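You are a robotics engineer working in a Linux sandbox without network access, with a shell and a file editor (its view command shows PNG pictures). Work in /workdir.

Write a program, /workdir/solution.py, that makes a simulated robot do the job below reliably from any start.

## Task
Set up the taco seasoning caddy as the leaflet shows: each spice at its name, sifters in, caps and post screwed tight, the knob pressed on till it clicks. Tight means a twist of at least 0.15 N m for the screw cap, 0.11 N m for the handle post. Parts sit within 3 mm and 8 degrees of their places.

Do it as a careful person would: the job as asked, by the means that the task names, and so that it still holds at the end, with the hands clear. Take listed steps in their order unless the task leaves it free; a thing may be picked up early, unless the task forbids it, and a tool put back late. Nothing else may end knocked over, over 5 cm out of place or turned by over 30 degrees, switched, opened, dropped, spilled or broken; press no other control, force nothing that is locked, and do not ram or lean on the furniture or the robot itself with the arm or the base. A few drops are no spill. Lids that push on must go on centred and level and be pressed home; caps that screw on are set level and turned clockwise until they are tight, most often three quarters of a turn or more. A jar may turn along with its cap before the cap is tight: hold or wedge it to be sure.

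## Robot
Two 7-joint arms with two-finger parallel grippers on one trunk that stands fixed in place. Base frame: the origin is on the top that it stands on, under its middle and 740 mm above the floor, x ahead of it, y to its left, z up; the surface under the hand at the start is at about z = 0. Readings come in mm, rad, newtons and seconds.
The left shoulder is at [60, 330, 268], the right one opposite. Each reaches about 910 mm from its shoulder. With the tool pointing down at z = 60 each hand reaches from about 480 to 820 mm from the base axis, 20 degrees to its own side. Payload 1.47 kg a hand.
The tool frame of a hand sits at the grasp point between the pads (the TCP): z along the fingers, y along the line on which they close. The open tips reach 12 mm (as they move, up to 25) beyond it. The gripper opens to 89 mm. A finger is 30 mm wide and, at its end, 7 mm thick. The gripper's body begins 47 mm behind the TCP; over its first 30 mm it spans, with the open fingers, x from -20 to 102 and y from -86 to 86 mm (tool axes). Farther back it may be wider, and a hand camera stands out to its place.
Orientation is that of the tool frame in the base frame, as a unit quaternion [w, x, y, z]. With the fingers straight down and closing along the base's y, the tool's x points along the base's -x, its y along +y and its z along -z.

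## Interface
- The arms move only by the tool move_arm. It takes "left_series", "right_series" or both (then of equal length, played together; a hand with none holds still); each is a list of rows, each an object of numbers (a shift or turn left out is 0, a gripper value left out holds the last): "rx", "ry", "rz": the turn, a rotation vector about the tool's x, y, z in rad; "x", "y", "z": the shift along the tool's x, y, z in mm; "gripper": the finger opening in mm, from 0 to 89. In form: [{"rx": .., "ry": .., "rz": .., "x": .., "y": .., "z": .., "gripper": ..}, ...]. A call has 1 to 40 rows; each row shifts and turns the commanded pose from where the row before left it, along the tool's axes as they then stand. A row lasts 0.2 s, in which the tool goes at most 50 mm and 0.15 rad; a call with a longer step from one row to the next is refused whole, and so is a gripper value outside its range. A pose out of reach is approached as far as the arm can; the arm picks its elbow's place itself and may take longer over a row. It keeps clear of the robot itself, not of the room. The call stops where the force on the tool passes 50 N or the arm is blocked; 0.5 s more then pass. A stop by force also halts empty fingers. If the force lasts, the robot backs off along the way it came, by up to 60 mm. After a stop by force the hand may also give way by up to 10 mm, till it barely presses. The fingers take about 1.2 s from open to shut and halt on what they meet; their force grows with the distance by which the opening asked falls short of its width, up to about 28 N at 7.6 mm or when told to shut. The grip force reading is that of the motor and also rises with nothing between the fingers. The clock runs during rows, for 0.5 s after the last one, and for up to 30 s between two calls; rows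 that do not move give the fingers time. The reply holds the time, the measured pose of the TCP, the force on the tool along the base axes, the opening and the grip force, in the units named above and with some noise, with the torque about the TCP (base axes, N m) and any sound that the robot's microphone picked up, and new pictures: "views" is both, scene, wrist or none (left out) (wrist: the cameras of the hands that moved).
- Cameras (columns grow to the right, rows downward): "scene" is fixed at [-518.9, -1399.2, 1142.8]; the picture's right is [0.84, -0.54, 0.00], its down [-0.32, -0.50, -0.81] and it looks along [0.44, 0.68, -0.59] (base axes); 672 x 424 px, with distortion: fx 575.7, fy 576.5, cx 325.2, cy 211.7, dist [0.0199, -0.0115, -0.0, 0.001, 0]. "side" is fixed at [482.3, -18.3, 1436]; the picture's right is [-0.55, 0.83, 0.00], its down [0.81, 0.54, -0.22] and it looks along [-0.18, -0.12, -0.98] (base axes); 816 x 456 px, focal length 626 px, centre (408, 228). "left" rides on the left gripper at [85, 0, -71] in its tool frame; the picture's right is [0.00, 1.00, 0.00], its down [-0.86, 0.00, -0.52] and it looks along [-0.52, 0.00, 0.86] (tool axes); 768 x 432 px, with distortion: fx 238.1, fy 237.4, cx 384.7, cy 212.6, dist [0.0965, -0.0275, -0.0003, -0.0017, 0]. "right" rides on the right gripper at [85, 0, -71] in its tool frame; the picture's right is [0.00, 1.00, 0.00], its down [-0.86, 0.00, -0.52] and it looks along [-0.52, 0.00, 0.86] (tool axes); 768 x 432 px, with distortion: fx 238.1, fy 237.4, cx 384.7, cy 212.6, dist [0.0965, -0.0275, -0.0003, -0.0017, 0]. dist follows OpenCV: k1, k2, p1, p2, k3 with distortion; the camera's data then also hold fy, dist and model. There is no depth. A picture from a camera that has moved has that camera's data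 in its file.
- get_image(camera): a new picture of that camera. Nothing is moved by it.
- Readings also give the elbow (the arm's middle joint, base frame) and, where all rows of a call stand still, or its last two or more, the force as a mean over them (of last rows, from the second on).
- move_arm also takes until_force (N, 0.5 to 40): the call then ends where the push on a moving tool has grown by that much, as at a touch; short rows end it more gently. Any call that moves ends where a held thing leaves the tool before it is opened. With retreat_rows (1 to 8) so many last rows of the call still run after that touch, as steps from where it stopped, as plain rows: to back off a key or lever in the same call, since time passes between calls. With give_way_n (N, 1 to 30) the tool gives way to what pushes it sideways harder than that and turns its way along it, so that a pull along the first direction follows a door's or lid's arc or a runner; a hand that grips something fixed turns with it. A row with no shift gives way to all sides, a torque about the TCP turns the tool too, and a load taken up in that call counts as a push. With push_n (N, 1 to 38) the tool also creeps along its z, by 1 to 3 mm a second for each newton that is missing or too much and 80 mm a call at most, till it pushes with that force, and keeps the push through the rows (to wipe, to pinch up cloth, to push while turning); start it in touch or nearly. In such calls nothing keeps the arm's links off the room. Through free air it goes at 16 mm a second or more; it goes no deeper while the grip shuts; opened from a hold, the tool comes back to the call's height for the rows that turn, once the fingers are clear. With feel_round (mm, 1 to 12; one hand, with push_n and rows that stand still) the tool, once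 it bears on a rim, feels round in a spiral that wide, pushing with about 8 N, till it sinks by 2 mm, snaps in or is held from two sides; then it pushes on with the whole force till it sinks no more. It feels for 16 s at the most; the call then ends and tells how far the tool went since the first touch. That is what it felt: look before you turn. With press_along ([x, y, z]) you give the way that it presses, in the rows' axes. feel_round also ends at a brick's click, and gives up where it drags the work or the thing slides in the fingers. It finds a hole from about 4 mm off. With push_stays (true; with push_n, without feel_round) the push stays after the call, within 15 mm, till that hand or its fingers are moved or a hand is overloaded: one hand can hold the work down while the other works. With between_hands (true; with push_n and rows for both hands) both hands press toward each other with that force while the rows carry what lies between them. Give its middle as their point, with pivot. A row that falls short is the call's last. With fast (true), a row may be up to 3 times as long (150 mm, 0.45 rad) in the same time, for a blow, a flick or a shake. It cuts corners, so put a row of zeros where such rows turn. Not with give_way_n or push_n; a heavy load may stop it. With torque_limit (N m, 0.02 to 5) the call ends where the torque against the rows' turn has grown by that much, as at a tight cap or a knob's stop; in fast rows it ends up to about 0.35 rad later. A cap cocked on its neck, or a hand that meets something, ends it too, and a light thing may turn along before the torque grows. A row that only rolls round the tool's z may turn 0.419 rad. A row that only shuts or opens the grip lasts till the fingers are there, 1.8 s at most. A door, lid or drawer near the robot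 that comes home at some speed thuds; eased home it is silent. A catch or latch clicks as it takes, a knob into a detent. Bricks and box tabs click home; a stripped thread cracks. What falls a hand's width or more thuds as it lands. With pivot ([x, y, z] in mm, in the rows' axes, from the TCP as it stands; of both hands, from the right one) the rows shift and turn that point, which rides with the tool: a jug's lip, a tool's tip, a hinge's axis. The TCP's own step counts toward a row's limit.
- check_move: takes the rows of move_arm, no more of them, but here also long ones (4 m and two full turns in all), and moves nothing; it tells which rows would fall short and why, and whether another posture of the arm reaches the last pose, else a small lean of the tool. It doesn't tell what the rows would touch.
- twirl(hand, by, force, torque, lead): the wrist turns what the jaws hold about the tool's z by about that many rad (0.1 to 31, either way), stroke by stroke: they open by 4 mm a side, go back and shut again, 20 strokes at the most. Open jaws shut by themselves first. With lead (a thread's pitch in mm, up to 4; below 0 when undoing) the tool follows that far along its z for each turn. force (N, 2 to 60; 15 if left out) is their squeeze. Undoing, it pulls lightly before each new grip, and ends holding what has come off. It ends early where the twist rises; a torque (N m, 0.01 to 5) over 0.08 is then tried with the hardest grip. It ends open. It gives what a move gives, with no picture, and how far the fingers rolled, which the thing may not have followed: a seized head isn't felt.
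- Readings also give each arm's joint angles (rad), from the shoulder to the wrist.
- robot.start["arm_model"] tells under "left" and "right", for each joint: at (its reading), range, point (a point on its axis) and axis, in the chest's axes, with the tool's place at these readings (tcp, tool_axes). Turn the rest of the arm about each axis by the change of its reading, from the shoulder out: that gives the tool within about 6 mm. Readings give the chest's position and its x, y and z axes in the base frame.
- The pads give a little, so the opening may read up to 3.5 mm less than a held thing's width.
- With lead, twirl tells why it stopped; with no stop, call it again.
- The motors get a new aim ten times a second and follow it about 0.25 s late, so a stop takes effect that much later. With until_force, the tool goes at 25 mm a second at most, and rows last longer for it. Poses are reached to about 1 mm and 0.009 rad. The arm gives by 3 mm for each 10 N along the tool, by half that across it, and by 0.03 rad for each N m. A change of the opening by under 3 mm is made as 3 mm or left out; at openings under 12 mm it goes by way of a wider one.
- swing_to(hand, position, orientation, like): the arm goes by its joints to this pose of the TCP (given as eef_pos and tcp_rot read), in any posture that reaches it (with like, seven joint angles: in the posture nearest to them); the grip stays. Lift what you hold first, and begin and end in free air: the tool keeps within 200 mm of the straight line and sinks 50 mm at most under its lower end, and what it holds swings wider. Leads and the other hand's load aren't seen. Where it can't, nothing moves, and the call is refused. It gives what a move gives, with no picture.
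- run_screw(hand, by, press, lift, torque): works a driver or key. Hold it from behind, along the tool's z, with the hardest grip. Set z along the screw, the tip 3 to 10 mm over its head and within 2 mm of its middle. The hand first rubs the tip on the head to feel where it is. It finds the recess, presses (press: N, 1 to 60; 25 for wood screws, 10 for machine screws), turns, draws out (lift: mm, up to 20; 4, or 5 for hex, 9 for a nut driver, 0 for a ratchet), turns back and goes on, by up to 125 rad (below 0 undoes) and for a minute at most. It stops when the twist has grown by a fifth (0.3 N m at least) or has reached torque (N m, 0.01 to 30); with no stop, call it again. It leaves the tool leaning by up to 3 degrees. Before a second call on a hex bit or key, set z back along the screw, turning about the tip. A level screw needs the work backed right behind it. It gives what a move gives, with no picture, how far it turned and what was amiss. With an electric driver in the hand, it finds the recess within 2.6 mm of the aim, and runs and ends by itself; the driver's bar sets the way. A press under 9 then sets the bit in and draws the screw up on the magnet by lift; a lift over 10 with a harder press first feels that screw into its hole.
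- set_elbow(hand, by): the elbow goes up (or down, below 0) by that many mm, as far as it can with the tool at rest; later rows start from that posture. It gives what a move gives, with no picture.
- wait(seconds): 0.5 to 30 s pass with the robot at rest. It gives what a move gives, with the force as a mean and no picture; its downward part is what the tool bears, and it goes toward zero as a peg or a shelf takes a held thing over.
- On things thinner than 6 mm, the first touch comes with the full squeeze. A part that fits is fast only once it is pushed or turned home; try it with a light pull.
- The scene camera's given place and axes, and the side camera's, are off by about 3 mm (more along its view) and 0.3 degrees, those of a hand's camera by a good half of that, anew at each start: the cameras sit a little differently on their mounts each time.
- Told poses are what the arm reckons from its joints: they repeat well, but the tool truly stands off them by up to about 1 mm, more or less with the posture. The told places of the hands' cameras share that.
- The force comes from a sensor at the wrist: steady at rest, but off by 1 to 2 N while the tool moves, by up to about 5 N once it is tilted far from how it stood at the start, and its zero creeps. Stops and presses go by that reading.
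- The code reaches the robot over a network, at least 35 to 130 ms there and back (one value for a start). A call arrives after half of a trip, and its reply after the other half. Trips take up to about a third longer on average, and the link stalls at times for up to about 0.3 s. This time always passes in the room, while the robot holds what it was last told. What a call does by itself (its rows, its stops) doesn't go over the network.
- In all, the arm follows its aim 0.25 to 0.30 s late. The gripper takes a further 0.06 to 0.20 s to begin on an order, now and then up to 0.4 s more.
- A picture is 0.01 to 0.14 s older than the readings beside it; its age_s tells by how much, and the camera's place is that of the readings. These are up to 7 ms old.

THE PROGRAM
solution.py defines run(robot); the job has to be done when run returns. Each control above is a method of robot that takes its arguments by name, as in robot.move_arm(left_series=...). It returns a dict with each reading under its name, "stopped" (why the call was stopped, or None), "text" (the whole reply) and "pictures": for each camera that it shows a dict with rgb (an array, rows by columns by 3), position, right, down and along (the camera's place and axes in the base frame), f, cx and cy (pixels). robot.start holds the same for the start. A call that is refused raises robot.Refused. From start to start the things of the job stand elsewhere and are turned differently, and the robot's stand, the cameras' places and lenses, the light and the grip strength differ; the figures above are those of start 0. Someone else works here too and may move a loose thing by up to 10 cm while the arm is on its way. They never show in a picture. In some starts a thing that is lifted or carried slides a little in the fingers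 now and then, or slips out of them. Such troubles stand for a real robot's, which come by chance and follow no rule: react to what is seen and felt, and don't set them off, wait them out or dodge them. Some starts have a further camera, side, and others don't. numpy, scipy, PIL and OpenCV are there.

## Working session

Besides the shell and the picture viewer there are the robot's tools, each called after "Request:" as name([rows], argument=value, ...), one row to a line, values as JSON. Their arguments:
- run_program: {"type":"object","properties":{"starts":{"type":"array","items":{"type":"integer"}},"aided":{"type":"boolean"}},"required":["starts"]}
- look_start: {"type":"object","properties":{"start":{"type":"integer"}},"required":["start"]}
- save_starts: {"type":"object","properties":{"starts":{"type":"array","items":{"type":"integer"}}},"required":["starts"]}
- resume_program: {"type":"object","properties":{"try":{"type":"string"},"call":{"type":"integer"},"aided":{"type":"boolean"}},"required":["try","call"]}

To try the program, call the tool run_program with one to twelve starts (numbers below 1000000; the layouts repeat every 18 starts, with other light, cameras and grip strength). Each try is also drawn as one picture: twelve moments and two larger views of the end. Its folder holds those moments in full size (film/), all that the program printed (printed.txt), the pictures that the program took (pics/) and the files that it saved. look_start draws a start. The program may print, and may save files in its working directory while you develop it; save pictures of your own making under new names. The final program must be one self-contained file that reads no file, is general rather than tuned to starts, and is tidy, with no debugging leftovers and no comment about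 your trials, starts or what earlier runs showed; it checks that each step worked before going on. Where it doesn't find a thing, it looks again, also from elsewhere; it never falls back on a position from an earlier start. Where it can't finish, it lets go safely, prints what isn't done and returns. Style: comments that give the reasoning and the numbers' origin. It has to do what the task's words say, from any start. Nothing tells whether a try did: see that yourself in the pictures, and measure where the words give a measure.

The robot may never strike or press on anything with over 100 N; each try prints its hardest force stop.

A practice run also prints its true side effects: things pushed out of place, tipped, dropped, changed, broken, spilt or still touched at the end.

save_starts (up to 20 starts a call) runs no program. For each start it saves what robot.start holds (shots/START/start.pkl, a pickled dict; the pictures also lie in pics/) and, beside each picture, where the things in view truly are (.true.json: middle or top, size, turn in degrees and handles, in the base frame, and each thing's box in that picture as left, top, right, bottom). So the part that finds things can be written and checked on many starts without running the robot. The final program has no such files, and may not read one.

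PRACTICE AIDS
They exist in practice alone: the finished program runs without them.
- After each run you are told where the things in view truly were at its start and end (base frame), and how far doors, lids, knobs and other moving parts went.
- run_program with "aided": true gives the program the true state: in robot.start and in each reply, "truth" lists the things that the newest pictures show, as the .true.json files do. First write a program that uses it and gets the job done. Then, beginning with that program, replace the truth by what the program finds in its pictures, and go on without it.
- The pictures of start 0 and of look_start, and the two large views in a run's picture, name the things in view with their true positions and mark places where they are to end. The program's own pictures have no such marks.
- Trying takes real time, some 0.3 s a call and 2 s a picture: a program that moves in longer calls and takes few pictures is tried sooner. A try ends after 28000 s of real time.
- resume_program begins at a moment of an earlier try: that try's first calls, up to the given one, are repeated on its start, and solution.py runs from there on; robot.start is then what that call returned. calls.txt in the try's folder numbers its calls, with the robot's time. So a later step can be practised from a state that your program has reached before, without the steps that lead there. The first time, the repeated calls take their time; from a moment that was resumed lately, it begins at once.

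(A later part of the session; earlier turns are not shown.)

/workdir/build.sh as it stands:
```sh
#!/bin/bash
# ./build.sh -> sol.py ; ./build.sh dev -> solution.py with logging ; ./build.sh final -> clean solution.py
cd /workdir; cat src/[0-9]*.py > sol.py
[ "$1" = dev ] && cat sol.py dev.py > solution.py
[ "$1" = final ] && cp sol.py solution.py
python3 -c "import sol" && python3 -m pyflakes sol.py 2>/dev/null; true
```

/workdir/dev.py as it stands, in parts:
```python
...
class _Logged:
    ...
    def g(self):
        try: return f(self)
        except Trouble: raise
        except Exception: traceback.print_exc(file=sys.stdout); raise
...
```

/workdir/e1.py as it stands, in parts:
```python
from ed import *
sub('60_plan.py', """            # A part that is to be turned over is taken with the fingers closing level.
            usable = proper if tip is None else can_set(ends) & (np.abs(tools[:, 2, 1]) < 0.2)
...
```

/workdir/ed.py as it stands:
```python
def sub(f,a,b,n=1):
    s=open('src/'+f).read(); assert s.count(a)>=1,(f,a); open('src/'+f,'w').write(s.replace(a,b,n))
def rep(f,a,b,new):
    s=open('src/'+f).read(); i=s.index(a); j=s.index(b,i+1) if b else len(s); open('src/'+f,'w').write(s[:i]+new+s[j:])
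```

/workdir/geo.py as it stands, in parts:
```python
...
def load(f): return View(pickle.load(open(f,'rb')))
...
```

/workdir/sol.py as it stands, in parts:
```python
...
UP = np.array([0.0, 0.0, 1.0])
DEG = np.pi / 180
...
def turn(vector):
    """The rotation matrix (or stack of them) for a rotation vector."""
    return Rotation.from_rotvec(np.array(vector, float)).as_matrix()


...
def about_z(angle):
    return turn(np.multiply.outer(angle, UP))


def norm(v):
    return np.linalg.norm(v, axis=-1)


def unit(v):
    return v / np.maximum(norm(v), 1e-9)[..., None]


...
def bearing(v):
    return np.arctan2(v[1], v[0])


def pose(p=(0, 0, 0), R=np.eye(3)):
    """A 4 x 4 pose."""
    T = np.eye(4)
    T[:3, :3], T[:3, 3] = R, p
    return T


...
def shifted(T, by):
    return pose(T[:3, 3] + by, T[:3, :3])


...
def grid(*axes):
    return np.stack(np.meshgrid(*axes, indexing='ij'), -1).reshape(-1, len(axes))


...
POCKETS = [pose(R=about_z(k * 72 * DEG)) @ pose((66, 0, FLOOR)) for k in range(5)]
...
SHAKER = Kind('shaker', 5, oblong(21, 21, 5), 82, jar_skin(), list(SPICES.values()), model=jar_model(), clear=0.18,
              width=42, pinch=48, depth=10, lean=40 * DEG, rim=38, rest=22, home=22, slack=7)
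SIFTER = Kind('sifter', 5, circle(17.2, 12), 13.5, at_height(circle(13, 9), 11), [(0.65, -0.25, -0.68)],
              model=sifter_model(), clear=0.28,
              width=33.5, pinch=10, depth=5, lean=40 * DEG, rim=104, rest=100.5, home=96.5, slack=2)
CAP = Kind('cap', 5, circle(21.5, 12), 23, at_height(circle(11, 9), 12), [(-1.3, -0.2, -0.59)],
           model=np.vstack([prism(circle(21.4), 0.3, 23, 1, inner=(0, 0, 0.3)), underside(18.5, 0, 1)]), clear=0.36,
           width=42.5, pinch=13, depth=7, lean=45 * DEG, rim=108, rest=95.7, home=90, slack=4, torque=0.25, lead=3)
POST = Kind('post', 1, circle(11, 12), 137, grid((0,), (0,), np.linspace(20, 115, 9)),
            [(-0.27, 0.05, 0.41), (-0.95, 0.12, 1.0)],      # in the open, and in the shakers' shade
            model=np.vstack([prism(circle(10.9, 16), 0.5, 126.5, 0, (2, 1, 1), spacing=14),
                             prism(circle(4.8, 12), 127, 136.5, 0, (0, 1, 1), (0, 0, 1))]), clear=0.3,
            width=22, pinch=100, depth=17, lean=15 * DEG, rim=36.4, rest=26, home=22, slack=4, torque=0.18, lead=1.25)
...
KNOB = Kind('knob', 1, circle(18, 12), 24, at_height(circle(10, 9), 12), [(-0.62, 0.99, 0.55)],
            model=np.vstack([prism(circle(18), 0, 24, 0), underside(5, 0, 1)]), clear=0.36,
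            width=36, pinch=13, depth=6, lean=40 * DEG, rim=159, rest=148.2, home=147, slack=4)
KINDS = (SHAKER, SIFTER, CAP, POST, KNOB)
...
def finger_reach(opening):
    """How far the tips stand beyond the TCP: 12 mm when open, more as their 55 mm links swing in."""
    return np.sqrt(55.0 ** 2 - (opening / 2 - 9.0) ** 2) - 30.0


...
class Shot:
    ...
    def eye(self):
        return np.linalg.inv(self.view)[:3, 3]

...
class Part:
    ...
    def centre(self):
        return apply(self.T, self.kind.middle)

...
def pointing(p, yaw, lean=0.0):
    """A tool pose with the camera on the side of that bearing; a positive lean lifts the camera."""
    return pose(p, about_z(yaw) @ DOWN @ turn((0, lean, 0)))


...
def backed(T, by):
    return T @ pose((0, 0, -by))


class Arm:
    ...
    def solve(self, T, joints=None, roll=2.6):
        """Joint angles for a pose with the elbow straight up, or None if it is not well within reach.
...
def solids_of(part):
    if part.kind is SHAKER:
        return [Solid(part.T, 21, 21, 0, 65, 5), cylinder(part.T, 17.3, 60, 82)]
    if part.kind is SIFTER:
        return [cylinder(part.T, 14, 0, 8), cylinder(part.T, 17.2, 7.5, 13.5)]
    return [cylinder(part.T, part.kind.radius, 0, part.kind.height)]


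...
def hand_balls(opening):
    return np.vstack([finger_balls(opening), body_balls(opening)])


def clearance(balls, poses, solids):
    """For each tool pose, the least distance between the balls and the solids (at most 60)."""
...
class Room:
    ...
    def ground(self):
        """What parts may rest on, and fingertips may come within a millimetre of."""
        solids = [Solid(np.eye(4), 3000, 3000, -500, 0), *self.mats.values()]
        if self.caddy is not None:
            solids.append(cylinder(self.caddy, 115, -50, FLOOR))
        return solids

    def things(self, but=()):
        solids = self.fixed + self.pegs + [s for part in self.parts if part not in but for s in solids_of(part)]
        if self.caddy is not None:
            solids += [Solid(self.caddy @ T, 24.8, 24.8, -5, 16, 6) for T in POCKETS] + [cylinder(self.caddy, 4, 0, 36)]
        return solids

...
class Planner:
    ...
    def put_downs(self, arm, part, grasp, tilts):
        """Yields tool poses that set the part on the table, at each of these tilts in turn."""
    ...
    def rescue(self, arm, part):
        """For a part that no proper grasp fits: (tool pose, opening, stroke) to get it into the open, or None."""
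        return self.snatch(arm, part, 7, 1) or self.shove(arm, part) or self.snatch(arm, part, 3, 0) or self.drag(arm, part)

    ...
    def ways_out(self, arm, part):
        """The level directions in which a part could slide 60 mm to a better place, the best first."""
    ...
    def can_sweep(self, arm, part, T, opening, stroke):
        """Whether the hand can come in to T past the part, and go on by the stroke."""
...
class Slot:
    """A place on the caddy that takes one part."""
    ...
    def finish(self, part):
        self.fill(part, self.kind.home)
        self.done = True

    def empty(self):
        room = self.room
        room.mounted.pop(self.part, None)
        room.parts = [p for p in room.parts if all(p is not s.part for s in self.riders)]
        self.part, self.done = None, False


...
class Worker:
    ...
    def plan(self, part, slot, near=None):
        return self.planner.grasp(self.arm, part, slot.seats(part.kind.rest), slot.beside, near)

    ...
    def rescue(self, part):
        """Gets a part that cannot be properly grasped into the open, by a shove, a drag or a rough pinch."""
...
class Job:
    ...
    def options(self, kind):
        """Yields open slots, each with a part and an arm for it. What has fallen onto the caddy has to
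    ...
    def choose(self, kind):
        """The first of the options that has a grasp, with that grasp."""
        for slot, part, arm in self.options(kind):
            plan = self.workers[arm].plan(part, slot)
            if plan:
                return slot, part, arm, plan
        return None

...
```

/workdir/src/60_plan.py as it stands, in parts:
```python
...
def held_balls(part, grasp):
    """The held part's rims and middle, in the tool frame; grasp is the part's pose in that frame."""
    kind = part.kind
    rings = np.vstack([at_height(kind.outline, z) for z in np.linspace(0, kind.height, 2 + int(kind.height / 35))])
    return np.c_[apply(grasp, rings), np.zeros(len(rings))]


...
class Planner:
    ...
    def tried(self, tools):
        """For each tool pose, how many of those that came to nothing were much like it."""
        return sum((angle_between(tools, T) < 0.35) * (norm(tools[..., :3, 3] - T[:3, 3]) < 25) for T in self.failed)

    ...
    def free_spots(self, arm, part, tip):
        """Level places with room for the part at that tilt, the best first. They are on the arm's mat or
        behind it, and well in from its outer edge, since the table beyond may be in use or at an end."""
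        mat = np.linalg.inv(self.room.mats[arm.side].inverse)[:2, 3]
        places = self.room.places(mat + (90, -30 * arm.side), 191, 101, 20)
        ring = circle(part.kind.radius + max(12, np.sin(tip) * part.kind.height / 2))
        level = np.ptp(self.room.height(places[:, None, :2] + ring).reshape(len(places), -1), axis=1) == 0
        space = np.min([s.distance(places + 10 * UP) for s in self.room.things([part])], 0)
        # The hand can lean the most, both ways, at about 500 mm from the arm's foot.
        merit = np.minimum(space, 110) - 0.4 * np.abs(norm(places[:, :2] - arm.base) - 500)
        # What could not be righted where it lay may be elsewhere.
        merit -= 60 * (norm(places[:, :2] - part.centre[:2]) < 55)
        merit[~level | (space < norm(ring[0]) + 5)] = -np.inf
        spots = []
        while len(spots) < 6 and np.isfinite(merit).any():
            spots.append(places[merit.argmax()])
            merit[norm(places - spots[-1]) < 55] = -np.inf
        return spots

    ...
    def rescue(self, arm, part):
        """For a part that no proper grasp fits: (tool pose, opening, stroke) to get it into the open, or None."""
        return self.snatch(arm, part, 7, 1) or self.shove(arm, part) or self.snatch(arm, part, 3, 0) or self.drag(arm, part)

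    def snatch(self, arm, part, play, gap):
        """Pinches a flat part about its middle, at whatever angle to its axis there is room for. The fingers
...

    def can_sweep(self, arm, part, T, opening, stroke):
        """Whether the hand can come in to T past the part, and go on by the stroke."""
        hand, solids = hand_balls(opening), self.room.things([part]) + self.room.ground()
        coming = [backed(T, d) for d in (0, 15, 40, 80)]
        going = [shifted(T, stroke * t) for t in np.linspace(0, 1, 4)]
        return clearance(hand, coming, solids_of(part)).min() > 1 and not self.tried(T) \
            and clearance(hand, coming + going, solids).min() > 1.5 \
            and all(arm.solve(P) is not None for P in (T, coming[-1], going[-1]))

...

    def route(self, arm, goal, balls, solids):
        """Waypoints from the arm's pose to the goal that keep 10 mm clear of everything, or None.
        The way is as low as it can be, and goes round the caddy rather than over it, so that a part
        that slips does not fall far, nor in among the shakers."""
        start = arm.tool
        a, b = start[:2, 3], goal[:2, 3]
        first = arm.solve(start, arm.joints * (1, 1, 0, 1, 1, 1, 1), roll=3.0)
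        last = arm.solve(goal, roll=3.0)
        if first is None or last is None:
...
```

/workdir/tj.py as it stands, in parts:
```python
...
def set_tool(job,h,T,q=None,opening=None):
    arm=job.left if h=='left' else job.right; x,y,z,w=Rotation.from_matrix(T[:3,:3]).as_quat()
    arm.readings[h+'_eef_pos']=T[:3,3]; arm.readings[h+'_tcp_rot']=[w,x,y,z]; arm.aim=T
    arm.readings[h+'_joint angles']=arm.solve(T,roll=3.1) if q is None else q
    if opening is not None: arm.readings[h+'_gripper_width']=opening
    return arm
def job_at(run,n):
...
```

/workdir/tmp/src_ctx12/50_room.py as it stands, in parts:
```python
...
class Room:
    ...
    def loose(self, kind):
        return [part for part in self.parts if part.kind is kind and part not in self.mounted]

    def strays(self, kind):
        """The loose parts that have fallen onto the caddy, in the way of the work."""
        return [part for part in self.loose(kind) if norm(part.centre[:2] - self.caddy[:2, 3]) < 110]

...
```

```bash
cd /workdir && cat > t72.py <<'E'
from fake import *
job,p=job_at('runs/035_start843444',494); room=job.room; part=next(q for q in room.parts if q.name=='CUMIN')
print(part.centre,part.T[:3,2],room.caddy[:2,3],[(q.name,q.centre.round().tolist()) for q in room.parts if norm(q.centre-part.centre)<170 and q is not part])
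print('mat',np.linalg.inv(room.mats[-1].inverse)[:2,[0,3]].round(2).tolist())
arm=job.right; pl=job.planner
ways=pl.ways_out(arm,part); print('ways',[round(bearing(w)/DEG) for w in ways])
slot=Slot(room,SHAKER,'k',POCKETS[0])
def fine(label):
    t=time.time(); out=[]
    hull=part.hull
    for way in ways:
        ch=grid(hull[:,2].min()+np.array([4,10,18,28]),(0,15,-15,25,-25,35,-35,45,-45,55,-55),np.arange(0,360,15),(12,21,36))
        Ts=np.array([backed(pointing((*(part.centre+way*(((hull-part.centre)@way).min()-gap))[:2],h),bearing(way)+yaw*DEG,lean*DEG),finger_reach(0)) for h,lean,yaw,gap in ch])
        ok=(clearance(hand_balls(0),Ts,room.things([part])+room.ground())>1.5)&(clearance(hand_balls(0),Ts,solids_of(part))>1)
        good=[c for c,T in zip(ch[ok],Ts[ok]) if pl.can_sweep(arm,part,T,0,(c[3]+45)*way)]
        print(label,round(bearing(way)/DEG),'free',ok.sum(),'good',len(good),[g.round().tolist() for g in good[:4]],flush=True)
fine('fine')
for q in sorted([q for q in room.parts if q.kind is SHAKER and q is not part],key=lambda q:norm(q.centre-part.centre))[:2]:
    room.parts.remove(q); r=job.workers[arm].plan(part,slot); print('without',q.name,'grasp',r and r[0][:3,3].round(),'rescue',(r:=pl.rescue(arm,part)) and (r[1],r[2].round()))
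E
timeout 570 python3 t72.py
```

```text
[ 151.51369731 -258.62606446   21.96562085] [ 0.31301065 -0.94928506  0.02970197] [ 344.82152181 -202.22294815] [('CHILLI', [279.0, -204.0, 63.0]), ('sifter', [172.0, -366.0, 7.0])]
mat [[1.0, 348.55], [0.0, -461.84]]
ways [30, 45, 15, 0, 60, -15, -30, 75, 90, -45, 105]
fine 30 free 3 good 0 []
fine 45 free 2 good 0 []
fine 15 free 4 good 0 []
fine 0 free 30 good 6 [[18.0, -35.0, 75.0, 21.0], [28.0, -35.0, 60.0, 21.0], [28.0, -35.0, 75.0, 21.0], [28.0, -35.0, 75.0, 36.0]]
fine 60 free 6 good 1 [[28.0, -45.0, 255.0, 12.0]]
fine -15 free 100 good 10 [[18.0, -35.0, 75.0, 36.0], [18.0, -35.0, 90.0, 21.0], [18.0, -35.0, 90.0, 36.0], [28.0, -35.0, 75.0, 21.0]]
fine -30 free 240 good 12 [[18.0, -35.0, 90.0, 21.0], [18.0, -35.0, 90.0, 36.0], [18.0, -35.0, 105.0, 12.0], [18.0, -35.0, 105.0, 21.0]]
fine 75 free 75 good 3 [[28.0, -45.0, 240.0, 12.0], [28.0, -45.0, 240.0, 21.0], [28.0, -45.0, 240.0, 36.0]]
fine 90 free 135 good 6 [[28.0, -35.0, 255.0, 12.0], [28.0, -35.0, 255.0, 21.0], [28.0, -35.0, 255.0, 36.0], [28.0, -45.0, 225.0, 12.0]]
fine -45 free 397 good 12 [[18.0, -35.0, 105.0, 12.0], [18.0, -35.0, 105.0, 21.0], [18.0, -35.0, 105.0, 36.0], [18.0, -35.0, 120.0, 21.0]]
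fine 105 free 213 good 6 [[28.0, -35.0, 240.0, 12.0], [28.0, -35.0, 240.0, 21.0], [28.0, -35.0, 240.0, 36.0], [28.0, -45.0, 210.0, 12.0]]
without CHILLI grasp None rescue (89, array([58., 16.,  0.]))
without OREGANO grasp None rescue (89, array([52., 30.,  0.]))
```

```bash
cd /workdir && python3 - <<'E'
from ed import *
rep('60_plan.py','    def can_sweep(self','    def route(self','''    def sweep(self, arm, part, tools, opening, stroke):
        """The first of these tool poses at which the hand can come in past the part and go on by the stroke,
        as (tool pose, opening, stroke), or None."""
        hand, solids = hand_balls(opening), self.room.things([part]) + self.room.ground()
        for back in (0, 15, 40, 80):
            tools = tools[clearance(hand, backed(tools, back), solids + solids_of(part)) > 1.5]
        for T in tools:
            going = [shifted(T, share * stroke) for share in (0.33, 0.67, 1)]
            if not self.tried(T) and all(arm.solve(P) is not None for P in (T, backed(T, 80), going[-1])) \\
                    and clearance(hand, going, solids).min() > 1.5:
                return T, opening, stroke
        return None

    def shove(self, arm, part):
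        """Pushes a part some 55 mm with the shut fingers."""
        hull, gap = part.hull, 22       # the fingers' corners reach 17 mm from their middle
        heights = np.array([h for h in (4, 10, 18, 28) if h < np.ptp(hull[:, 2]) - 3]) + hull[:, 2].min()
        # Best upright, with the fingers square to the way, and low down so as not to topple it.
        choices = sorted(grid(heights, (0, 20, -20, 35, -35, 45, -45), np.arange(0, 360, 15)),
                         key=lambda c: c[0] + abs(c[1]) / 2 + 20 * abs(np.sin(2 * c[2] * DEG)))
        tools = np.array([backed(pointing(height * UP, yaw * DEG, lean * DEG), finger_reach(0)) for height, lean, yaw in choices])
        for way in self.ways_out(arm, part):
            for more in (0, 15, 30):
                behind = part.centre + way * (((hull - part.centre) @ way).min() - gap - more)
                plan = self.sweep(arm, part, pose((*behind[:2], 0), about_z(bearing(way))) @ tools, 0, (gap + more + 45) * way)
                if plan:
                    return plan
        return None

    def drag(self, arm, part):
        """A shaker that lies alongside the trunk or an arm's foot leaves no room to get behind it.
        It is 82 mm long, so the open fingers just go over its ends, and can draw it out by these."""
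        if part.kind is not SHAKER or abs(part.T[2, 2]) > 0.15:
            return None
        leans = DEG * np.array(sorted(range(-55, 56, 5), key=abs))
        tools = np.array([pointing(part.centre, bearing(part.T[:, 2]) + yaw, lean) @ pose((shift, 0, depth - finger_reach(82)))
                          for depth, shift, lean, yaw in grid((2, -4, -9), (0, 10, -10), leans, (np.pi / 2, -np.pi / 2))])
        return next(filter(None, (self.sweep(arm, part, tools, 89, 60 * way) for way in self.ways_out(arm, part))), None)

''')
E
./build.sh; cat > t73.py <<'E'
# Monte Carlo at job level: a part lying in the strip before the trunk, the caddy filled, the other parts about
from fake import *
rng=np.random.default_rng(int(sys.argv[1])); N=int(sys.argv[2]); kinds=[KD[k] for k in sys.argv[3].split(',')]
cnt={}
for it in range(N):
    run=rng.choice(['016_start0','016_start3','016_start8','016_start5','016_start7','035_start843444','035_start591502'])
    job,p=job_at('runs/'+run,44); room=job.room; kind=kinds[it%len(kinds)]
    room.parts=[q for q in room.parts if q not in room.mounted]; room.mounted={}
    slots=[]
    for k in range(5):
        a=Slot(room,SHAKER,'j%d'%k,POCKETS[k]); b=Slot(room,SIFTER,'s',POCKETS[k],a); slots+=[a,b,Slot(room,CAP,'c',POCKETS[k],b)]
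    a=Slot(room,POST,'p',np.eye(4)); slots+=[a,Slot(room,KNOB,'k',np.eye(4),a)]; job.slots=slots
    for kk in KINDS:
        ss=[s for s in slots if s.kind is kk]; ps=[q for q in room.parts if q.kind is kk]; rng.shuffle(ss); rng.shuffle(ps)
        ps+=[Part(kk,np.eye(4)) for _ in range(len(ss)-len(ps))]
        for s,q in list(zip(ss,ps))[:-1 if kk is kind else None]: s.finish(q)
        if kk is kind: slot,part=ss[-1],ps[len(ss)-1]; break
    if part not in room.parts: room.parts.append(part)
    if kind is SHAKER: part.name=slot.name
    side=1 if kind in (SHAKER,POST) else -1
    while True:
        tl=rng.choice({SHAKER:[90],POST:[90],SIFTER:[0,180,67]}.get(kind,[0,180,90])); az=rng.uniform(0,6.3); R=about_z(az)@turn((0,tl*DEG,0))
        xy=np.array([rng.uniform(100,215),rng.uniform(*sorted((room.caddy[1,3]-side*100,side*480)))])
        part.T=pose((*xy,0)-R@kind.middle*(1,1,0)-UP*(kind.hull@R[2]).min(),R)
        B=held_balls(part,shifted(part.T,2*UP))
        if clearance(B,np.eye(4),room.things([part])+room.ground())[0]>0 and all(norm((q.centre-part.centre)[:2])>kind.radius+q.kind.radius for q in room.parts if q is not part): break
    if os.environ.get('I') and str(it) not in os.environ['I'].split(','): continue
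    for a_ in job.arms: set_tool(job,a_.name,pointing((300,a_.side*580,240),a_.side*30*DEG),opening=60)
    t=time.time(); seq=[]; c0=part.centre[:2].round()
    for n in range(5):
        if job.choose(kind): seq.append('grasp'); break
        r=next(filter(None,(job.planner.rescue(arm,q) for _,q,arm in job.options(kind))),None)
        if not r: seq.append('BAD'); break
        seq.append('snatch' if r[2] is None else 'drag' if r[1] else 'shove')
        if r[2] is None: break
        part.T=shifted(part.T,52*unit(r[2]))
    key=kind.name,'BAD' if seq[-1] not in('grasp','snatch') else 'ok' if len(seq)==1 else 'rescued'
    cnt[key]=cnt.get(key,0)+1
    if key[1]=='BAD' or os.environ.get('V') and key[1]!='ok': print(seq,it,run[9:],kind.name,f'caddy y {room.caddy[1,3]:.0f} at {c0} -> {part.centre[:2].round()} tilt {tl} az {az/DEG:.0f}',f'{time.time()-t:.1f}s',flush=True)
print(sorted(cnt.items()))
E
cat > t74.py <<'E'
from fake import *
for run,n,name,h in (('035_start843444',494,'CUMIN','right'),('035_start843444',494,'CUMIN','left'),('033_start816882',85,'CUMIN','left'),('030_start455622',227,'OREGANO','left')):
    job,p=job_at('runs/'+run,n); room=job.room; part=next(q for q in room.parts if q.name==name); t=time.time()
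    r=job.planner.rescue(getattr(job,h),part); print(run,h,r and (r[0][:3,3].round(),r[0][:3,2].round(2),r[1],r[2].round()),f'{time.time()-t:.1f}s',flush=True)
E
export OMP_NUM_THREADS=1 OPENBLAS_NUM_THREADS=1; (V=1 timeout 560 python3 t73.py 1 70 jar > tmp/a1.txt 2>&1 & (python3 t74.py; timeout 450 python3 t73.py 2 60 post,cap,sifter,knob) > tmp/a2.txt 2>&1 & wait); cat tmp/a1.txt tmp/a2.txt
```

```text
['shove', 'grasp'] 18 8 shaker caddy y -100 at [ 170. -177.] -> [ 184. -127.] tilt 90 az 191 7.0s
['shove', 'grasp'] 23 3 shaker caddy y 0 at [139. 407.] -> [191. 407.] tilt 90 az 140 0.5s
['shove', 'grasp'] 33 5 shaker caddy y -100 at [118. 100.] -> [169.  87.] tilt 90 az 240 0.3s
['shove', 'shove', 'grasp'] 34 591502 shaker caddy y 100 at [162. 205.] -> [175. 110.] tilt 90 az 128 1.0s
['shove', 'grasp'] 40 3 shaker caddy y 0 at [135. 198.] -> [180. 172.] tilt 90 az 256 0.4s
['shove', 'grasp'] 59 0 shaker caddy y -200 at [133. 175.] -> [178. 149.] tilt 90 az 72 0.3s
[(('shaker', 'ok'), 64), (('shaker', 'rescued'), 6)]
035_start843444 right (array([ 100., -245.,   48.]), array([-0.15, -0.55, -0.82]), 0, array([67.,  0.,  0.])) 1.0s
035_start843444 left None 5.4s
033_start816882 left (array([ 93., 429.,  36.]), array([-0.29, -0.5 , -0.82]), 0, array([ 58., -34.,   0.])) 0.3s
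030_start455622 left (array([688., 238.,  43.]), array([ 0.5 , -0.5 , -0.71]), 0, array([-21.,  79.,   0.])) 0.5s
[(('cap', 'ok'), 15), (('knob', 'ok'), 15), (('post', 'ok'), 13), (('post', 'rescued'), 2), (('sifter', 'ok'), 15)]
```

```bash
cd /workdir && python3 - <<'E'
from ed import *
sub('60_plan.py',"self.shove(arm, part) or self.snatch(arm, part, 3, 0) or self.drag(arm, part)","self.drag(arm, part) or self.shove(arm, part) or self.snatch(arm, part, 3, 0)")
s=open('src/60_plan.py').read()
a=s.index("    def shove(self"); b=s.index("    def drag(self"); c=s.index("    def route(self")
open('src/60_plan.py','w').write(s[:a]+s[b:c]+s[a:b]+s[c:])
E
echo 12 > STOP; ./build.sh dev; export OMP_NUM_THREADS=1 OPENBLAS_NUM_THREADS=1; (timeout 550 python3 t70.py 1 50 jar foot | grep -v "'grasp'\]" > tmp/a1.txt 2>&1 & timeout 550 python3 t70.py 2 40 jar wall > tmp/a2.txt 2>&1 & wait); cat tmp/a1.txt tmp/a2.txt; tail -1 runs/035_start843444/calls.txt
```

```text
foot [(('shaker', 'drag'), 11), (('shaker', 'ok'), 39)]
['drag', 'grasp'] 1 3 shaker at [635. 277.] -> [588. 304.] tilt 90 az 217 0.2s
['BAD'] 13 7 shaker at [585. 307.] -> [585. 307.] tilt 90 az 189 0.8s
['BAD'] 16 5 shaker at [661. 158.] -> [661. 158.] tilt 90 az 276 0.8s
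['drag', 'grasp'] 18 0 shaker at [629.  82.] -> [581. 109.] tilt 90 az 7 0.2s
['BAD'] 23 3 shaker at [664. 265.] -> [664. 265.] tilt 90 az 5 0.6s
['BAD'] 25 7 shaker at [577. 314.] -> [577. 314.] tilt 90 az 161 0.8s
['BAD'] 30 7 shaker at [612. 292.] -> [612. 292.] tilt 90 az 278 0.6s
['drag', 'grasp'] 33 7 shaker at [592. 320.] -> [538. 334.] tilt 90 az 222 0.3s
wall [(('shaker', 'BAD'), 5), (('shaker', 'drag'), 3), (('shaker', 'ok'), 32)]
499 933.4 s swing_to
```

Request:
resume_program(try="035_start843444", call=499, aided=true)

```text
start 843444: the program ran to its end; ended at 1921 s after 511 calls; force stops 0; side effects: none; picture: runs/036_start843444/film.png
truly, at the start (base frame, mm): chilli shaker middle [532.0, 62.0, 21.0], turned 170.0 degrees; cumin shaker middle [270.0, 140.0, 48.0], turned -93.0 degrees; paprika shaker middle [161.0, 12.0, 41.0], turned -120.0 degrees; garlic shaker middle [164.0, 117.0, 41.0], turned 19.0 degrees; oregano shaker middle [478.0, -7.0, 48.0], turned -153.0 degrees; sifter insert middle [173.0, -367.0, 7.0], turned 26.0 degrees; sifter insert middle [175.0, -441.0, 7.0], turned 113.0 degrees; sifter insert middle [283.0, -555.0, 14.0], turned 20.0 degrees; sifter insert middle [310.0, -351.0, 14.0], turned 84.0 degrees; sifter insert middle [317.0, -465.0, 14.0], turned -90.0 degrees; screw cap middle [383.0, -390.0, 19.0], turned -90.0 degrees; screw cap middle [420.0, -470.0, 19.0], turned 120.0 degrees; screw cap middle [355.0, -590.0, 16.0], turned 57.0 degrees; screw cap middle [448.0, -390.0, 19.0], turned -90.0 degrees; screw cap middle [492.0, -460.0, 17.0], turned -176.0 degrees; handle post middle [440.0, 140.0, 76.0], turned -90.0 degrees
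truly, at the end (base frame, mm): chilli shaker middle [280.0, -205.0, 63.0], turned -88.0 degrees; cumin shaker middle [204.0, -210.0, 21.0], turned 168.0 degrees; paprika shaker middle [400.0, -239.0, 63.0], turned -124.0 degrees; garlic shaker middle [397.0, -163.0, 63.0], turned 38.0 degrees; oregano shaker middle [323.0, -141.0, 63.0], turned -160.0 degrees; sifter insert middle [173.0, -367.0, 7.0], turned 26.0 degrees; sifter insert middle [175.0, -441.0, 7.0], turned 113.0 degrees; sifter insert middle [283.0, -555.0, 14.0], turned 20.0 degrees; sifter insert middle [310.0, -351.0, 14.0], turned 84.0 degrees; sifter insert middle [317.0, -465.0, 14.0], turned -90.0 degrees; screw cap middle [383.0, -390.0, 19.0], turned -90.0 degrees; screw cap middle [420.0, -470.0, 19.0], turned 120.0 degrees; screw cap middle [355.0, -590.0, 16.0], turned 57.0 degrees; screw cap middle [448.0, -390.0, 19.0], turned -90.0 degrees; screw cap middle [492.0, -460.0, 17.0], turned -176.0 degrees; handle post middle [440.0, 140.0, 76.0], turned -90.0 degrees
Not done: sifter of CHILLI, cap of CHILLI, sifter of PAPRIKA, cap of PAPRIKA, CUMIN, sifte | [511 1921s] END cpu 848 real 1948 pics 223 MB 335 |  troubles 7
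```

```bash
cd /workdir; grep -v "follow_caddy\|seat \|looking again\|take_hold\|insert " runs/036_start843444/log.txt | grep -v "   \. " | cut -c1-210 | sed -n 5,50p; echo; awk '/rescue right/{c++} c==2' runs/036_start843444/log.txt | sed -n 2,9p | cut -c1-220
```

```text
[40 992s] take_stock GARL[395,-162,65]/6/r9 OREG[324,-139,65]/6/r8 CUMI[506,430,17]/92/r4 post[440,140,75]/0/r14. (22.9s)
[40 992s] take_stock sift[172,-366,6]/1/r12 sift[317,-464,13]/1/r11 sift[309,-350,15]/6/r10 sift[174,-440,6]/1/r10 sift[284,-554,22]/160/r5 cap[448,-390,18]/2/r10 cap[383,-389,17]/2/r8 cap[355,-590,16]/14/r6 ca
[40 992s] choose == GARLIC: GARLIC [ 395.2 -161.7   65.1] left at [ 397.4 -161.5   85.6] yaw 35 slant 6 play 14 straight True 
[44 1026s] refit GARLIC [ 397.9 -162.3   63. ] tilt 0.0 q 0.39 last 0.52 err [-0.1 -0.3  0. ] garlic tilt 0 tints [ 0.  0.  5. 88. 18.] 
[44 1026s] plan GARLIC axis [ 0.  0. 10.] x [ 7.7  6.3 -0. ] at [ 397.9 -162.3   83.7] yaw 39 slant 0 play 14 straight True 
[47 1030s] refit GARLIC [ 398.2 -162.4   63. ] tilt 0.0 q 0.44 last 0.35 err [ 0.2 -0.4  0. ] garlic tilt 0 tints [ 0.  0.  7. 77. 21.] 
[50 1033s] check_hold foot [ 0.6  0.  60.8] q 0.49 err [0.1 0.6 0.9] garlic tilt 0 
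[52 1034s] check_hold foot [ 0.6  0.  60.8] q 0.40 err [ 0.6 -0.1  1.3] garlic tilt 0 
[62 1045s] choose == CUMIN: CUMIN [505.8 430.3  16.7] left at [513.2 430.2  30.2] yaw 0 slant 2 play 14 straight False 
[66 1050s] TROUBLE in refit the CUMIN is not where it was seen
[90 1076s] take_stock CHIL[280,-206,63]/2/r13 PAPR[400,-240,63]/0/r9 CUMI[153,-261,21]/86/r9 post[441,139,75]/0/r18. (21.2s)
[90 1076s] choose NONE 
[138 1154s] take_stock CUMI[152,-259,22]/87/r16. (42.3s)
[138 1154s] choose NONE 
[138 1154s] rescue left CUMIN [ 152.  -259.4   21.6] axis [ 3.5 -9.4  0.5] None (5.2s)
[138 1154s] rescue right CUMIN [ 152.  -259.4   21.6] axis [ 3.5 -9.4  0.5] (array([  99.5, -245.9,   46.5]), array([-1.5, -5.5, -8.2]), array([ 9.7, -2.6,  0. ]), 0, array([67.,  0.,  0.])) (1.5s)
[142 1191s] refit CUMIN [ 151.4 -258.4   21. ] tilt 90.0 q 0.48 last 0.47 err [-0.6  0.6  0. ] cumin tilt 90 tints [ 3.  6. 72.  4.  9.] 
[142 1191s] rescue right CUMIN [ 151.4 -258.4   21. ] axis [ 3.1 -9.5  0. ] (array([ 100.4, -245. ,   37.9]), array([-1.5, -5.5, -8.2]), array([ 9.7, -2.6,  0. ]), 0, array([67.,  0.,  0.])) (1.8s)
[147 1203s] TROUBLE in advance the CUMIN was moved into the open
[171 1228s] take_stock CUMI[199,-262,22]/87/r16 sift[310,-351,14]/1/r16 sift[172,-366,7]/1/r14 sift[317,-464,14]/1/r14 sift[175,-440,7]/1/r13 sift[283,-555,23]/165/r6 cap[447,-389,18]/2/r13 cap[383,-389,18]/5/r
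[171 1228s] choose NONE 
[216 1312s] take_stock CUMI[200,-261,21]/90/r15. (50.4s)
[216 1312s] choose NONE 
[216 1312s] rescue left CUMIN [ 199.7 -261.2   21.3] axis [-1.2 -9.9  0. ] None (6.7s)
[216 1312s] rescue right CUMIN [ 199.7 -261.2   21.3] axis [-1.2 -9.9  0. ] (array([ 209.5, -336.3,   37.9]), array([-4.1,  4.1, -8.2]), array([-7.1, -7.1,  0. ]), 0, array([ 0., 67.,  0.])) 
[224 1352s] refit CUMIN [ 199.9 -262.1   21.5] tilt 87.6 q 0.42 last 0.34 err [-0.1 -0.1  0.5] cumin tilt 90 tints [ 2.  5. 77.  4. 11.] 
[224 1352s] rescue right CUMIN [ 199.9 -262.1   21.5] axis [-0.9 -9.9  0.4] (array([ 211.9, -334.4,   46.4]), array([-5. ,  2.9, -8.2]), array([-5. , -8.7,  0. ]), 0, array([ 0., 67.,  0.])) 
[229 1364s] TROUBLE in advance the CUMIN was moved into the open
[253 1388s] take_stock CUMI[204,-209,21]/88/r12 sift[173,-367,6]/0/r17 sift[310,-350,14]/2/r15 sift[317,-464,14]/1/r15 sift[175,-440,7]/0/r14 sift[282,-554,14]/2/r7 cap[447,-390,18]/3/r14 cap[383,-390,18]/2/r13
[253 1388s] choose NONE 
[298 1471s] take_stock CUMI[205,-210,23]/89/r11. (97.4s)
[298 1471s] choose NONE 
[298 1471s] rescue left CUMIN [ 204.9 -210.3   22.7] axis [-2.  -9.8  0.2] None (9.0s)
[298 1471s] rescue right CUMIN [ 204.9 -210.3   22.7] axis [-2.  -9.8  0.2] None (4.7s)
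[298 1471s] TROUBLE in advance no shaker is to be found or grasped
[322 1530s] take_stock CUMI[203,-211,22]/87/r12 post[440,140,75]/0/r16. (21.1s)
[322 1530s] choose NONE 
[370 1611s] take_stock CUMI[205,-210,23]/89/r11. (103.5s)
[370 1611s] choose NONE 
[370 1611s] rescue left CUMIN [ 205.1 -210.1   22.9] axis [-2.  -9.8  0.1] None (9.7s)
[370 1611s] rescue right CUMIN [ 205.1 -210.1   22.9] axis [-2.  -9.8  0.1] None (5.2s)
[370 1611s] TROUBLE in advance no shaker is to be found or grasped
[391 1666s] take_stock CUMI[202,-210,22]/84/r12 sift[310,-351,14]/2/r18 sift[317,-465,13]/1/r16 sift[172,-366,6]/0/r15 sift[175,-441,7]/1/r13 sift[284,-554,17]/12/r8 cap[448,-390,18]/1/r13 cap[383,-390,18]/1/r1
[391 1666s] choose NONE 
[436 1750s] take_stock CUMI[205,-210,23]/88/r11. (107.4s)
[436 1750s] choose NONE 

[143 1194s]    . r swing   [112.3, -200.5, 194.9] F [0.3, -0.5, 0.0] w 23.9 j3,7 [0.03, -0.065] 
[144 1196s]    . r move_ 3  [112.4, -200.9, 103.8] F [0.3, -0.6, 0.4] w 0.0 j3,7 [0.047, -0.056] 
[145 1199s]    . r move_ 17 {'until_force': 5} [102.1, -239.5, 46.1] F [0.3, -0.6, 0.2] w 0.0 j3,7 [0.054, -0.056] right hand out of reach, approached as far as the arm can: row 16 (row 16: the arm would meet the robot's
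[146 1203s]    . r move_ 14 {'until_force': 6} [168.6, -239.4, 45.8] F [0.2, -0.5, 0.3] w 0.0 j3,7 [-0.045, -0.159] 
[147 1203s]    . r move_ 1  [161.9, -239.3, 45.8] F [0.2, -0.5, 0.1] w 0.0 j3,7 [-0.031, -0.148] 
[147 1203s] TROUBLE in advance the CUMIN was moved into the open
the CUMIN was moved into the open; looking again
[148 1204s]    . r move_ 1  [161.9, -239.3, 45.8] F [0.3, -0.6, 0.1] w 12.0 j3,7 [-0.033, -0.148] 
```

```bash
cd /workdir && python3 - <<'E'
from ed import *
sub('50_room.py','''        """The loose parts that have fallen onto the caddy, in the way of the work."""
        return [part for part in self.loose(kind) if norm(part.centre[:2] - self.caddy[:2, 3]) < 110]''','''        """The loose parts that have fallen onto the caddy or against it, where its shakers may hem them in:
        these stand 65 mm from its middle, and the hand needs 100 more."""
        return [part for part in self.loose(kind) if norm(part.centre[:2] - self.caddy[:2, 3]) < 165]''')
s=open('t73.py').read()
s=s.replace("""        if not r: seq.append('BAD'); break
""","""        if not r:
            ok=False
            for sl in sorted([x for x in slots if x.kind is SHAKER and x.part],key=lambda x:norm((x.part.centre-part.centre)[:2])) if room.strays(kind) else []:
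                sh=sl.part; sl.empty()
                for arm,w in job.workers.items():
                    pl=w.plan(sh,sl); T=pl and next(job.planner.put_downs(arm,sh,np.linalg.inv(pl[0])@sh.T,[0]),None)
                    if T is not None: sh.T=T@np.linalg.inv(pl[0])@sh.T; ok=True; break
                if ok: break
                sl.finish(sh)
            if ok: seq.append('out'); continue
            seq.append('BAD'); break
""").replace("for n in range(5):","for n in range(8):")
s=s.replace("        part.T=pose((*xy,0)","""        if os.environ.get('TIGHT'): xy=np.array([rng.uniform(110,235),np.sign(room.caddy[1,3])*rng.uniform(150,330)])
        part.T=pose((*xy,0)""").replace("    job,p=job_at","    if os.environ.get('TIGHT'): run=rng.choice(['016_start0','035_start843444','035_start591502','016_start8'])\n    job,p=job_at")
open('t73.py','w').write(s)
E
./build.sh; python3 - <<'E'
import pickle,glob,json,numpy as np
# how near the caddy do parts start?
d=[]
for f in glob.glob('/workdir/runs/0[12]*_start*/s00[45]*.pkl')[:400:3]:
    p=pickle.load(open(f,'rb'))
    if p.get('caddy') is None or not p.get('parts'): continue
    ds=[(np.linalg.norm(T[:2,3]-p['caddy'][:2,3]),k) for k,n,T,m in p['parts'] if not m and T[2,2]>0.95]
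    if ds: d.append((round(min(ds)[0]),min(ds)[1],f.split('/')[3]))
print(sorted(set(d))[:12])
E
export OMP_NUM_THREADS=1 OPENBLAS_NUM_THREADS=1; (TIGHT=1 V=1 timeout 540 python3 t73.py 3 45 jar > tmp/a1.txt 2>&1 & TIGHT=1 timeout 540 python3 t73.py 4 40 jar,post,cap,knob > tmp/a2.txt 2>&1 & wait); cat tmp/a1.txt tmp/a2.txt
```

```text
[(61, 'shaker', '029_start455622'), (64, 'shaker', '015_start7'), (65, 'shaker', '015_start10'), (65, 'shaker', '023_start4003'), (66, 'shaker', '015_start8'), (66, 'shaker', '018_start3'), (66, 'shaker', '019_start20'), (66, 'shaker', '020_start27'), (66, 'shaker', '022_start199'), (66, 'shaker', '023_start4005'), (67, 'shaker', '015_start2'), (67, 'shaker', '016_start5')]
['drag', 'BAD'] 4 0 shaker caddy y -200 at [ 175. -250.] -> [ 201. -295.] tilt 90 az 213 3.9s
['out', 'grasp'] 7 843444 shaker caddy y -200 at [ 193. -210.] -> [ 193. -210.] tilt 90 az 61 14.4s
['drag', 'grasp'] 9 591502 shaker caddy y 100 at [143. 277.] -> [193. 263.] tilt 90 az 85 0.5s
['shove', 'grasp'] 14 591502 shaker caddy y 100 at [174. 211.] -> [200. 166.] tilt 90 az 235 1.9s
['drag', 'grasp'] 15 843444 shaker caddy y -200 at [ 143. -186.] -> [ 169. -141.] tilt 90 az 308 8.0s
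['out', 'grasp'] 22 0 shaker caddy y -200 at [ 198. -203.] -> [ 198. -203.] tilt 90 az 264 11.2s
['shove', 'grasp'] 25 8 shaker caddy y -100 at [ 208. -217.] -> [ 194. -166.] tilt 90 az 7 1.6s
['shove', 'grasp'] 28 843444 shaker caddy y -200 at [ 116. -183.] -> [ 152. -146.] tilt 90 az 178 10.8s
['shove', 'shove', 'grasp'] 29 8 shaker caddy y -100 at [ 116. -218.] -> [ 187. -147.] tilt 90 az 208 19.8s
['drag', 'grasp'] 33 0 shaker caddy y -200 at [ 176. -196.] -> [ 190. -145.] tilt 90 az 187 10.4s
['shove', 'shove', 'grasp'] 35 0 shaker caddy y -200 at [ 169. -304.] -> [ 195. -207.] tilt 90 az 283 11.5s
['drag', 'grasp'] 36 8 shaker caddy y -100 at [ 137. -169.] -> [ 163. -124.] tilt 90 az 159 15.3s
['shove', 'grasp'] 37 843444 shaker caddy y -200 at [ 199. -246.] -> [ 199. -194.] tilt 90 az 269 7.9s
['drag', 'grasp'] 38 591502 shaker caddy y 100 at [125. 225.] -> [151. 180.] tilt 90 az 262 1.2s
['drag', 'drag', 'grasp'] 39 8 shaker caddy y -100 at [ 130. -255.] -> [ 167. -240.] tilt 90 az 307 1.7s
['shove', 'grasp'] 40 0 shaker caddy y -200 at [ 172. -204.] -> [ 186. -154.] tilt 90 az 155 9.2s
['shove', 'grasp'] 42 843444 shaker caddy y -200 at [ 116. -177.] -> [ 153. -140.] tilt 90 az 360 9.3s
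[(('shaker', 'BAD'), 1), (('shaker', 'ok'), 28), (('shaker', 'rescued'), 16)]
['shove', 'BAD'] 24 843444 shaker caddy y -200 at [ 192. -285.] -> [ 228. -322.] tilt 90 az 191 1.7s
[(('cap', 'ok'), 10), (('knob', 'ok'), 10), (('post', 'ok'), 8), (('post', 'rescued'), 2), (('shaker', 'BAD'), 1), (('shaker', 'ok'), 3), (('shaker', 'rescued'), 6)]
```

```bash
cd /workdir && python3 - <<'E'
from ed import *
sub('50_room.py','''        """The loose parts that have fallen onto the caddy or against it, where its shakers may hem them in:
        these stand 65 mm from its middle, and the hand needs 100 more."""
        return [part for part in self.loose(kind) if norm(part.centre[:2] - self.caddy[:2, 3]) < 165]''','''        """The loose parts that have fallen onto the caddy or against it."""
        return [part for part in self.loose(kind) if self.by_caddy(part.centre)]''')
sub('50_room.py','''    def strays(self''','''    def by_caddy(self, points, more=0):
        """Whether the shakers may hem in what lies there: they stand 65 mm from the middle, and a hand needs 100."""
        return norm(points[..., :2] - self.caddy[:2, 3]) < 165 + more

    def strays(self''')
sub('60_plan.py',"merit[~level | (space < norm(ring[0]) + 5)] = -np.inf","merit[~level | (space < norm(ring[0]) + 5) | self.room.by_caddy(places, 10)] = -np.inf")
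E
echo 12 > STOP; ./build.sh dev; tail -1 runs/036_start843444/calls.txt
```

```text
1010 1920.8 s swing_to
```

Request:
resume_program(try="036_start843444", call=1010, aided=true)

```text
start 843444: the program ran to its end; ended at 2408 s after 253 calls; force stops 0; side effects: none; picture: runs/037_start843444/film.png
truly, at the start (base frame, mm): chilli shaker middle [532.0, 62.0, 21.0], turned 170.0 degrees; cumin shaker middle [270.0, 140.0, 48.0], turned -93.0 degrees; paprika shaker middle [161.0, 12.0, 41.0], turned -120.0 degrees; garlic shaker middle [164.0, 117.0, 41.0], turned 19.0 degrees; oregano shaker middle [478.0, -7.0, 48.0], turned -153.0 degrees; sifter insert middle [173.0, -367.0, 7.0], turned 26.0 degrees; sifter insert middle [175.0, -441.0, 7.0], turned 113.0 degrees; sifter insert middle [283.0, -555.0, 14.0], turned 20.0 degrees; sifter insert middle [310.0, -351.0, 14.0], turned 84.0 degrees; sifter insert middle [317.0, -465.0, 14.0], turned -90.0 degrees; screw cap middle [383.0, -390.0, 19.0], turned -90.0 degrees; screw cap middle [420.0, -470.0, 19.0], turned 120.0 degrees; screw cap middle [355.0, -590.0, 16.0], turned 57.0 degrees; screw cap middle [448.0, -390.0, 19.0], turned -90.0 degrees; screw cap middle [492.0, -460.0, 17.0], turned -176.0 degrees; handle post middle [440.0, 140.0, 76.0], turned -90.0 degrees
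truly, at the end (base frame, mm): chilli shaker middle [280.0, -205.0, 63.0], turned -89.0 degrees; cumin shaker middle [326.0, -265.0, 63.0], turned -16.0 degrees; paprika shaker middle [400.0, -239.0, 63.0], turned -124.0 degrees; garlic shaker middle [397.0, -163.0, 63.0], turned 38.0 degrees; oregano shaker middle [323.0, -141.0, 63.0], turned -160.0 degrees; sifter insert middle [173.0, -367.0, 7.0], turned 26.0 degrees; sifter insert middle [175.0, -441.0, 7.0], turned 113.0 degrees; sifter insert middle [283.0, -555.0, 14.0], turned 20.0 degrees; sifter insert middle [310.0, -351.0, 14.0], turned 84.0 degrees; sifter insert middle [317.0, -465.0, 14.0], turned -90.0 degrees; screw cap middle [383.0, -390.0, 19.0], turned -90.0 degrees; screw cap middle [420.0, -470.0, 19.0], turned 120.0 degrees; screw cap middle [355.0, -590.0, 16.0], turned 57.0 degrees; screw cap middle [448.0, -390.0, 19.0], turned -90.0 degrees; screw cap middle [492.0, -460.0, 17.0], turned -176.0 degrees; handle post middle [440.0, 140.0, 76.0], turned -90.0 degrees
Not done: sifter of CHILLI, cap of CHILLI, sifter of PAPRIKA, cap of PAPRIKA, sifter of CU | [253 2408s] END cpu 211 real 635 pics 92 MB 334 |  troubles 3
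```

```bash
cd /workdir; grep -v "follow_caddy\|seat \|looking again\|take_hold\|refit\|plan \|check_hold" runs/037_start843444/log.txt | grep -v "   \. " | cut -c1-170 | sed -n 5,26p
```

```text
[43 1985s] take_stock GARL[395,-163,64]/5/r9 OREG[324,-139,65]/6/r9 CHIL[277,-206,60]/7/r6 CUMI[205,-221,47]/19/r6 post[440,140,75]/0/r15. (20.5s)
[43 1985s] take_stock sift[317,-464,13]/1/r12 sift[172,-366,6]/1/r11 sift[309,-350,13]/7/r11 sift[176,-441,12]/152/r7 sift[284,-555,22]/159/r5 cap[448,-389,16]/2/r10 cap[
[43 1985s] choose == CHILLI: CHILLI [ 277.1 -206.    60.3] left at [ 278.9 -207.6   80.8] yaw -2 slant 7 play 14 straight True 
[52 2027s] TROUBLE in pick the CHILLI slipped in the fingers
[53 2028s] set_back still held: True 
[80 2061s] take_stock OREG[323,-142,62]/0/r20 CHIL[406,-10,48]/0/r18 PAPR[400,-240,63]/0/r16 CUMI[202,-211,22]/87/r10 post[440,140,76]/1/r21. (22.9s)
[80 2061s] choose NONE 
[128 2144s] take_stock CHIL[407,-9,48]/1/r26 CUMI[202,-210,22]/87/r14. (46.5s)
[128 2144s] choose NONE 
[128 2144s] rescue left CUMIN [ 201.8 -210.2   22.3] axis [-1.  -9.9  0.5] None (6.4s)
[128 2144s] rescue right CUMIN [ 201.8 -210.2   22.3] axis [-1.  -9.9  0.5] (array([ 196.7, -209.7,   37.7]), array([-3.4,  0.4, -9.4]), array([-1. , -9.9,  0. ]), 89, ar
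[132 2180s] rescue right CUMIN [ 200.4 -210.9   20. ] axis [-1.3 -9.9  0.5] (array([ 195.4, -210.3,   35.4]), array([-3.4,  0.4, -9.4]), array([-1.3, -9.9,  0. ]), 89, ar
[138 2194s] TROUBLE in advance the CUMIN was moved into the open
[162 2220s] take_stock CHIL[407,-9,48]/1/r26 CUMI[171,-159,21]/88/r16 sift[309,-350,13]/0/r19 sift[317,-464,13]/0/r15 sift[174,-367,10]/14/r13 sift[175,-441,7]/1/r13 sift
[162 2220s] choose == CHILLI: CHILLI [406.6  -9.4  47.7] left at [406.5  -9.5  68.4] yaw -90 slant 1 play 14 straight True 
[177 2272s] insert shaker foot at [ 0.2 -0.6  0.2] 
[183 2276s] REFUSED swing_to it found no way there; nothing moved [255.08098509308977, -210.10823176299132, 195.0] [1.2239246329287985, 0.3748332652709559, 0.0, 1.6474241
[185 2278s] choose == CUMIN: CUMIN [ 170.5 -158.6   20.9] right at [ 169.9 -162.8   34.5] yaw 83 slant 12 play 14 straight False 
[202 2308s] TROUBLE in advance the CUMIN was set down for a better grasp
[226 2336s] take_stock CUMI[548,-533,21]/88/r17 sift[310,-350,13]/1/r17 sift[317,-464,13]/0/r17 sift[283,-555,12]/0/r13 sift[172,-366,6]/2/r13 sift[174,-441,6]/1/r12 cap[
[226 2336s] choose == CUMIN: CUMIN [ 547.9 -532.7   20.7] right at [ 550.6 -547.5   45.1] yaw -80 slant 48 play 14 straight True 
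[242 2395s] insert shaker foot at [ 1.6  3.8 -0.5] 
```

```bash
cd /workdir && rm -f STOP && ./build.sh final && cp solution.py tmp/final_038.py && wc -l solution.py && python3 -m pyflakes solution.py; awk 'length>135' solution.py | wc -l; diff tmp/final_031.py solution.py | grep '^>' | cut -c3-150 | sed -n 1,16p; grep -n "DEV\|devexp\|open(" solution.py | head
```

```text
2099 solution.py
1
    def by_caddy(self, points, more=0):
        """Whether the shakers may hem in what lies there: they stand 65 mm from the middle, and a hand needs 100."""
        return norm(points[..., :2] - self.caddy[:2, 3]) < 165 + more

        """The loose parts that have fallen onto the caddy or against it."""
        return [part for part in self.loose(kind) if self.by_caddy(part.centre)]
        merit[~level | (space < norm(ring[0]) + 5) | self.room.by_caddy(places, 10)] = -np.inf
        return self.snatch(arm, part, 7, 1) or self.drag(arm, part) or self.shove(arm, part) or self.snatch(arm, part, 3, 0)
    def ways_out(self, arm, part):
        """The level directions in which a part could slide 60 mm to a better place, the best first."""
        things, ground, body = self.room.things([part]), self.room.ground(), held_balls(part, part.T)
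        return [way for _, way in sorted(rated, key=lambda r: -r[0])]

    def sweep(self, arm, part, tools, opening, stroke):
        """The first of these tool poses at which the hand can come in past the part and go on by the stroke,
        as (tool pose, opening, stroke), or None."""
python3.13: No module named pyflakes
```

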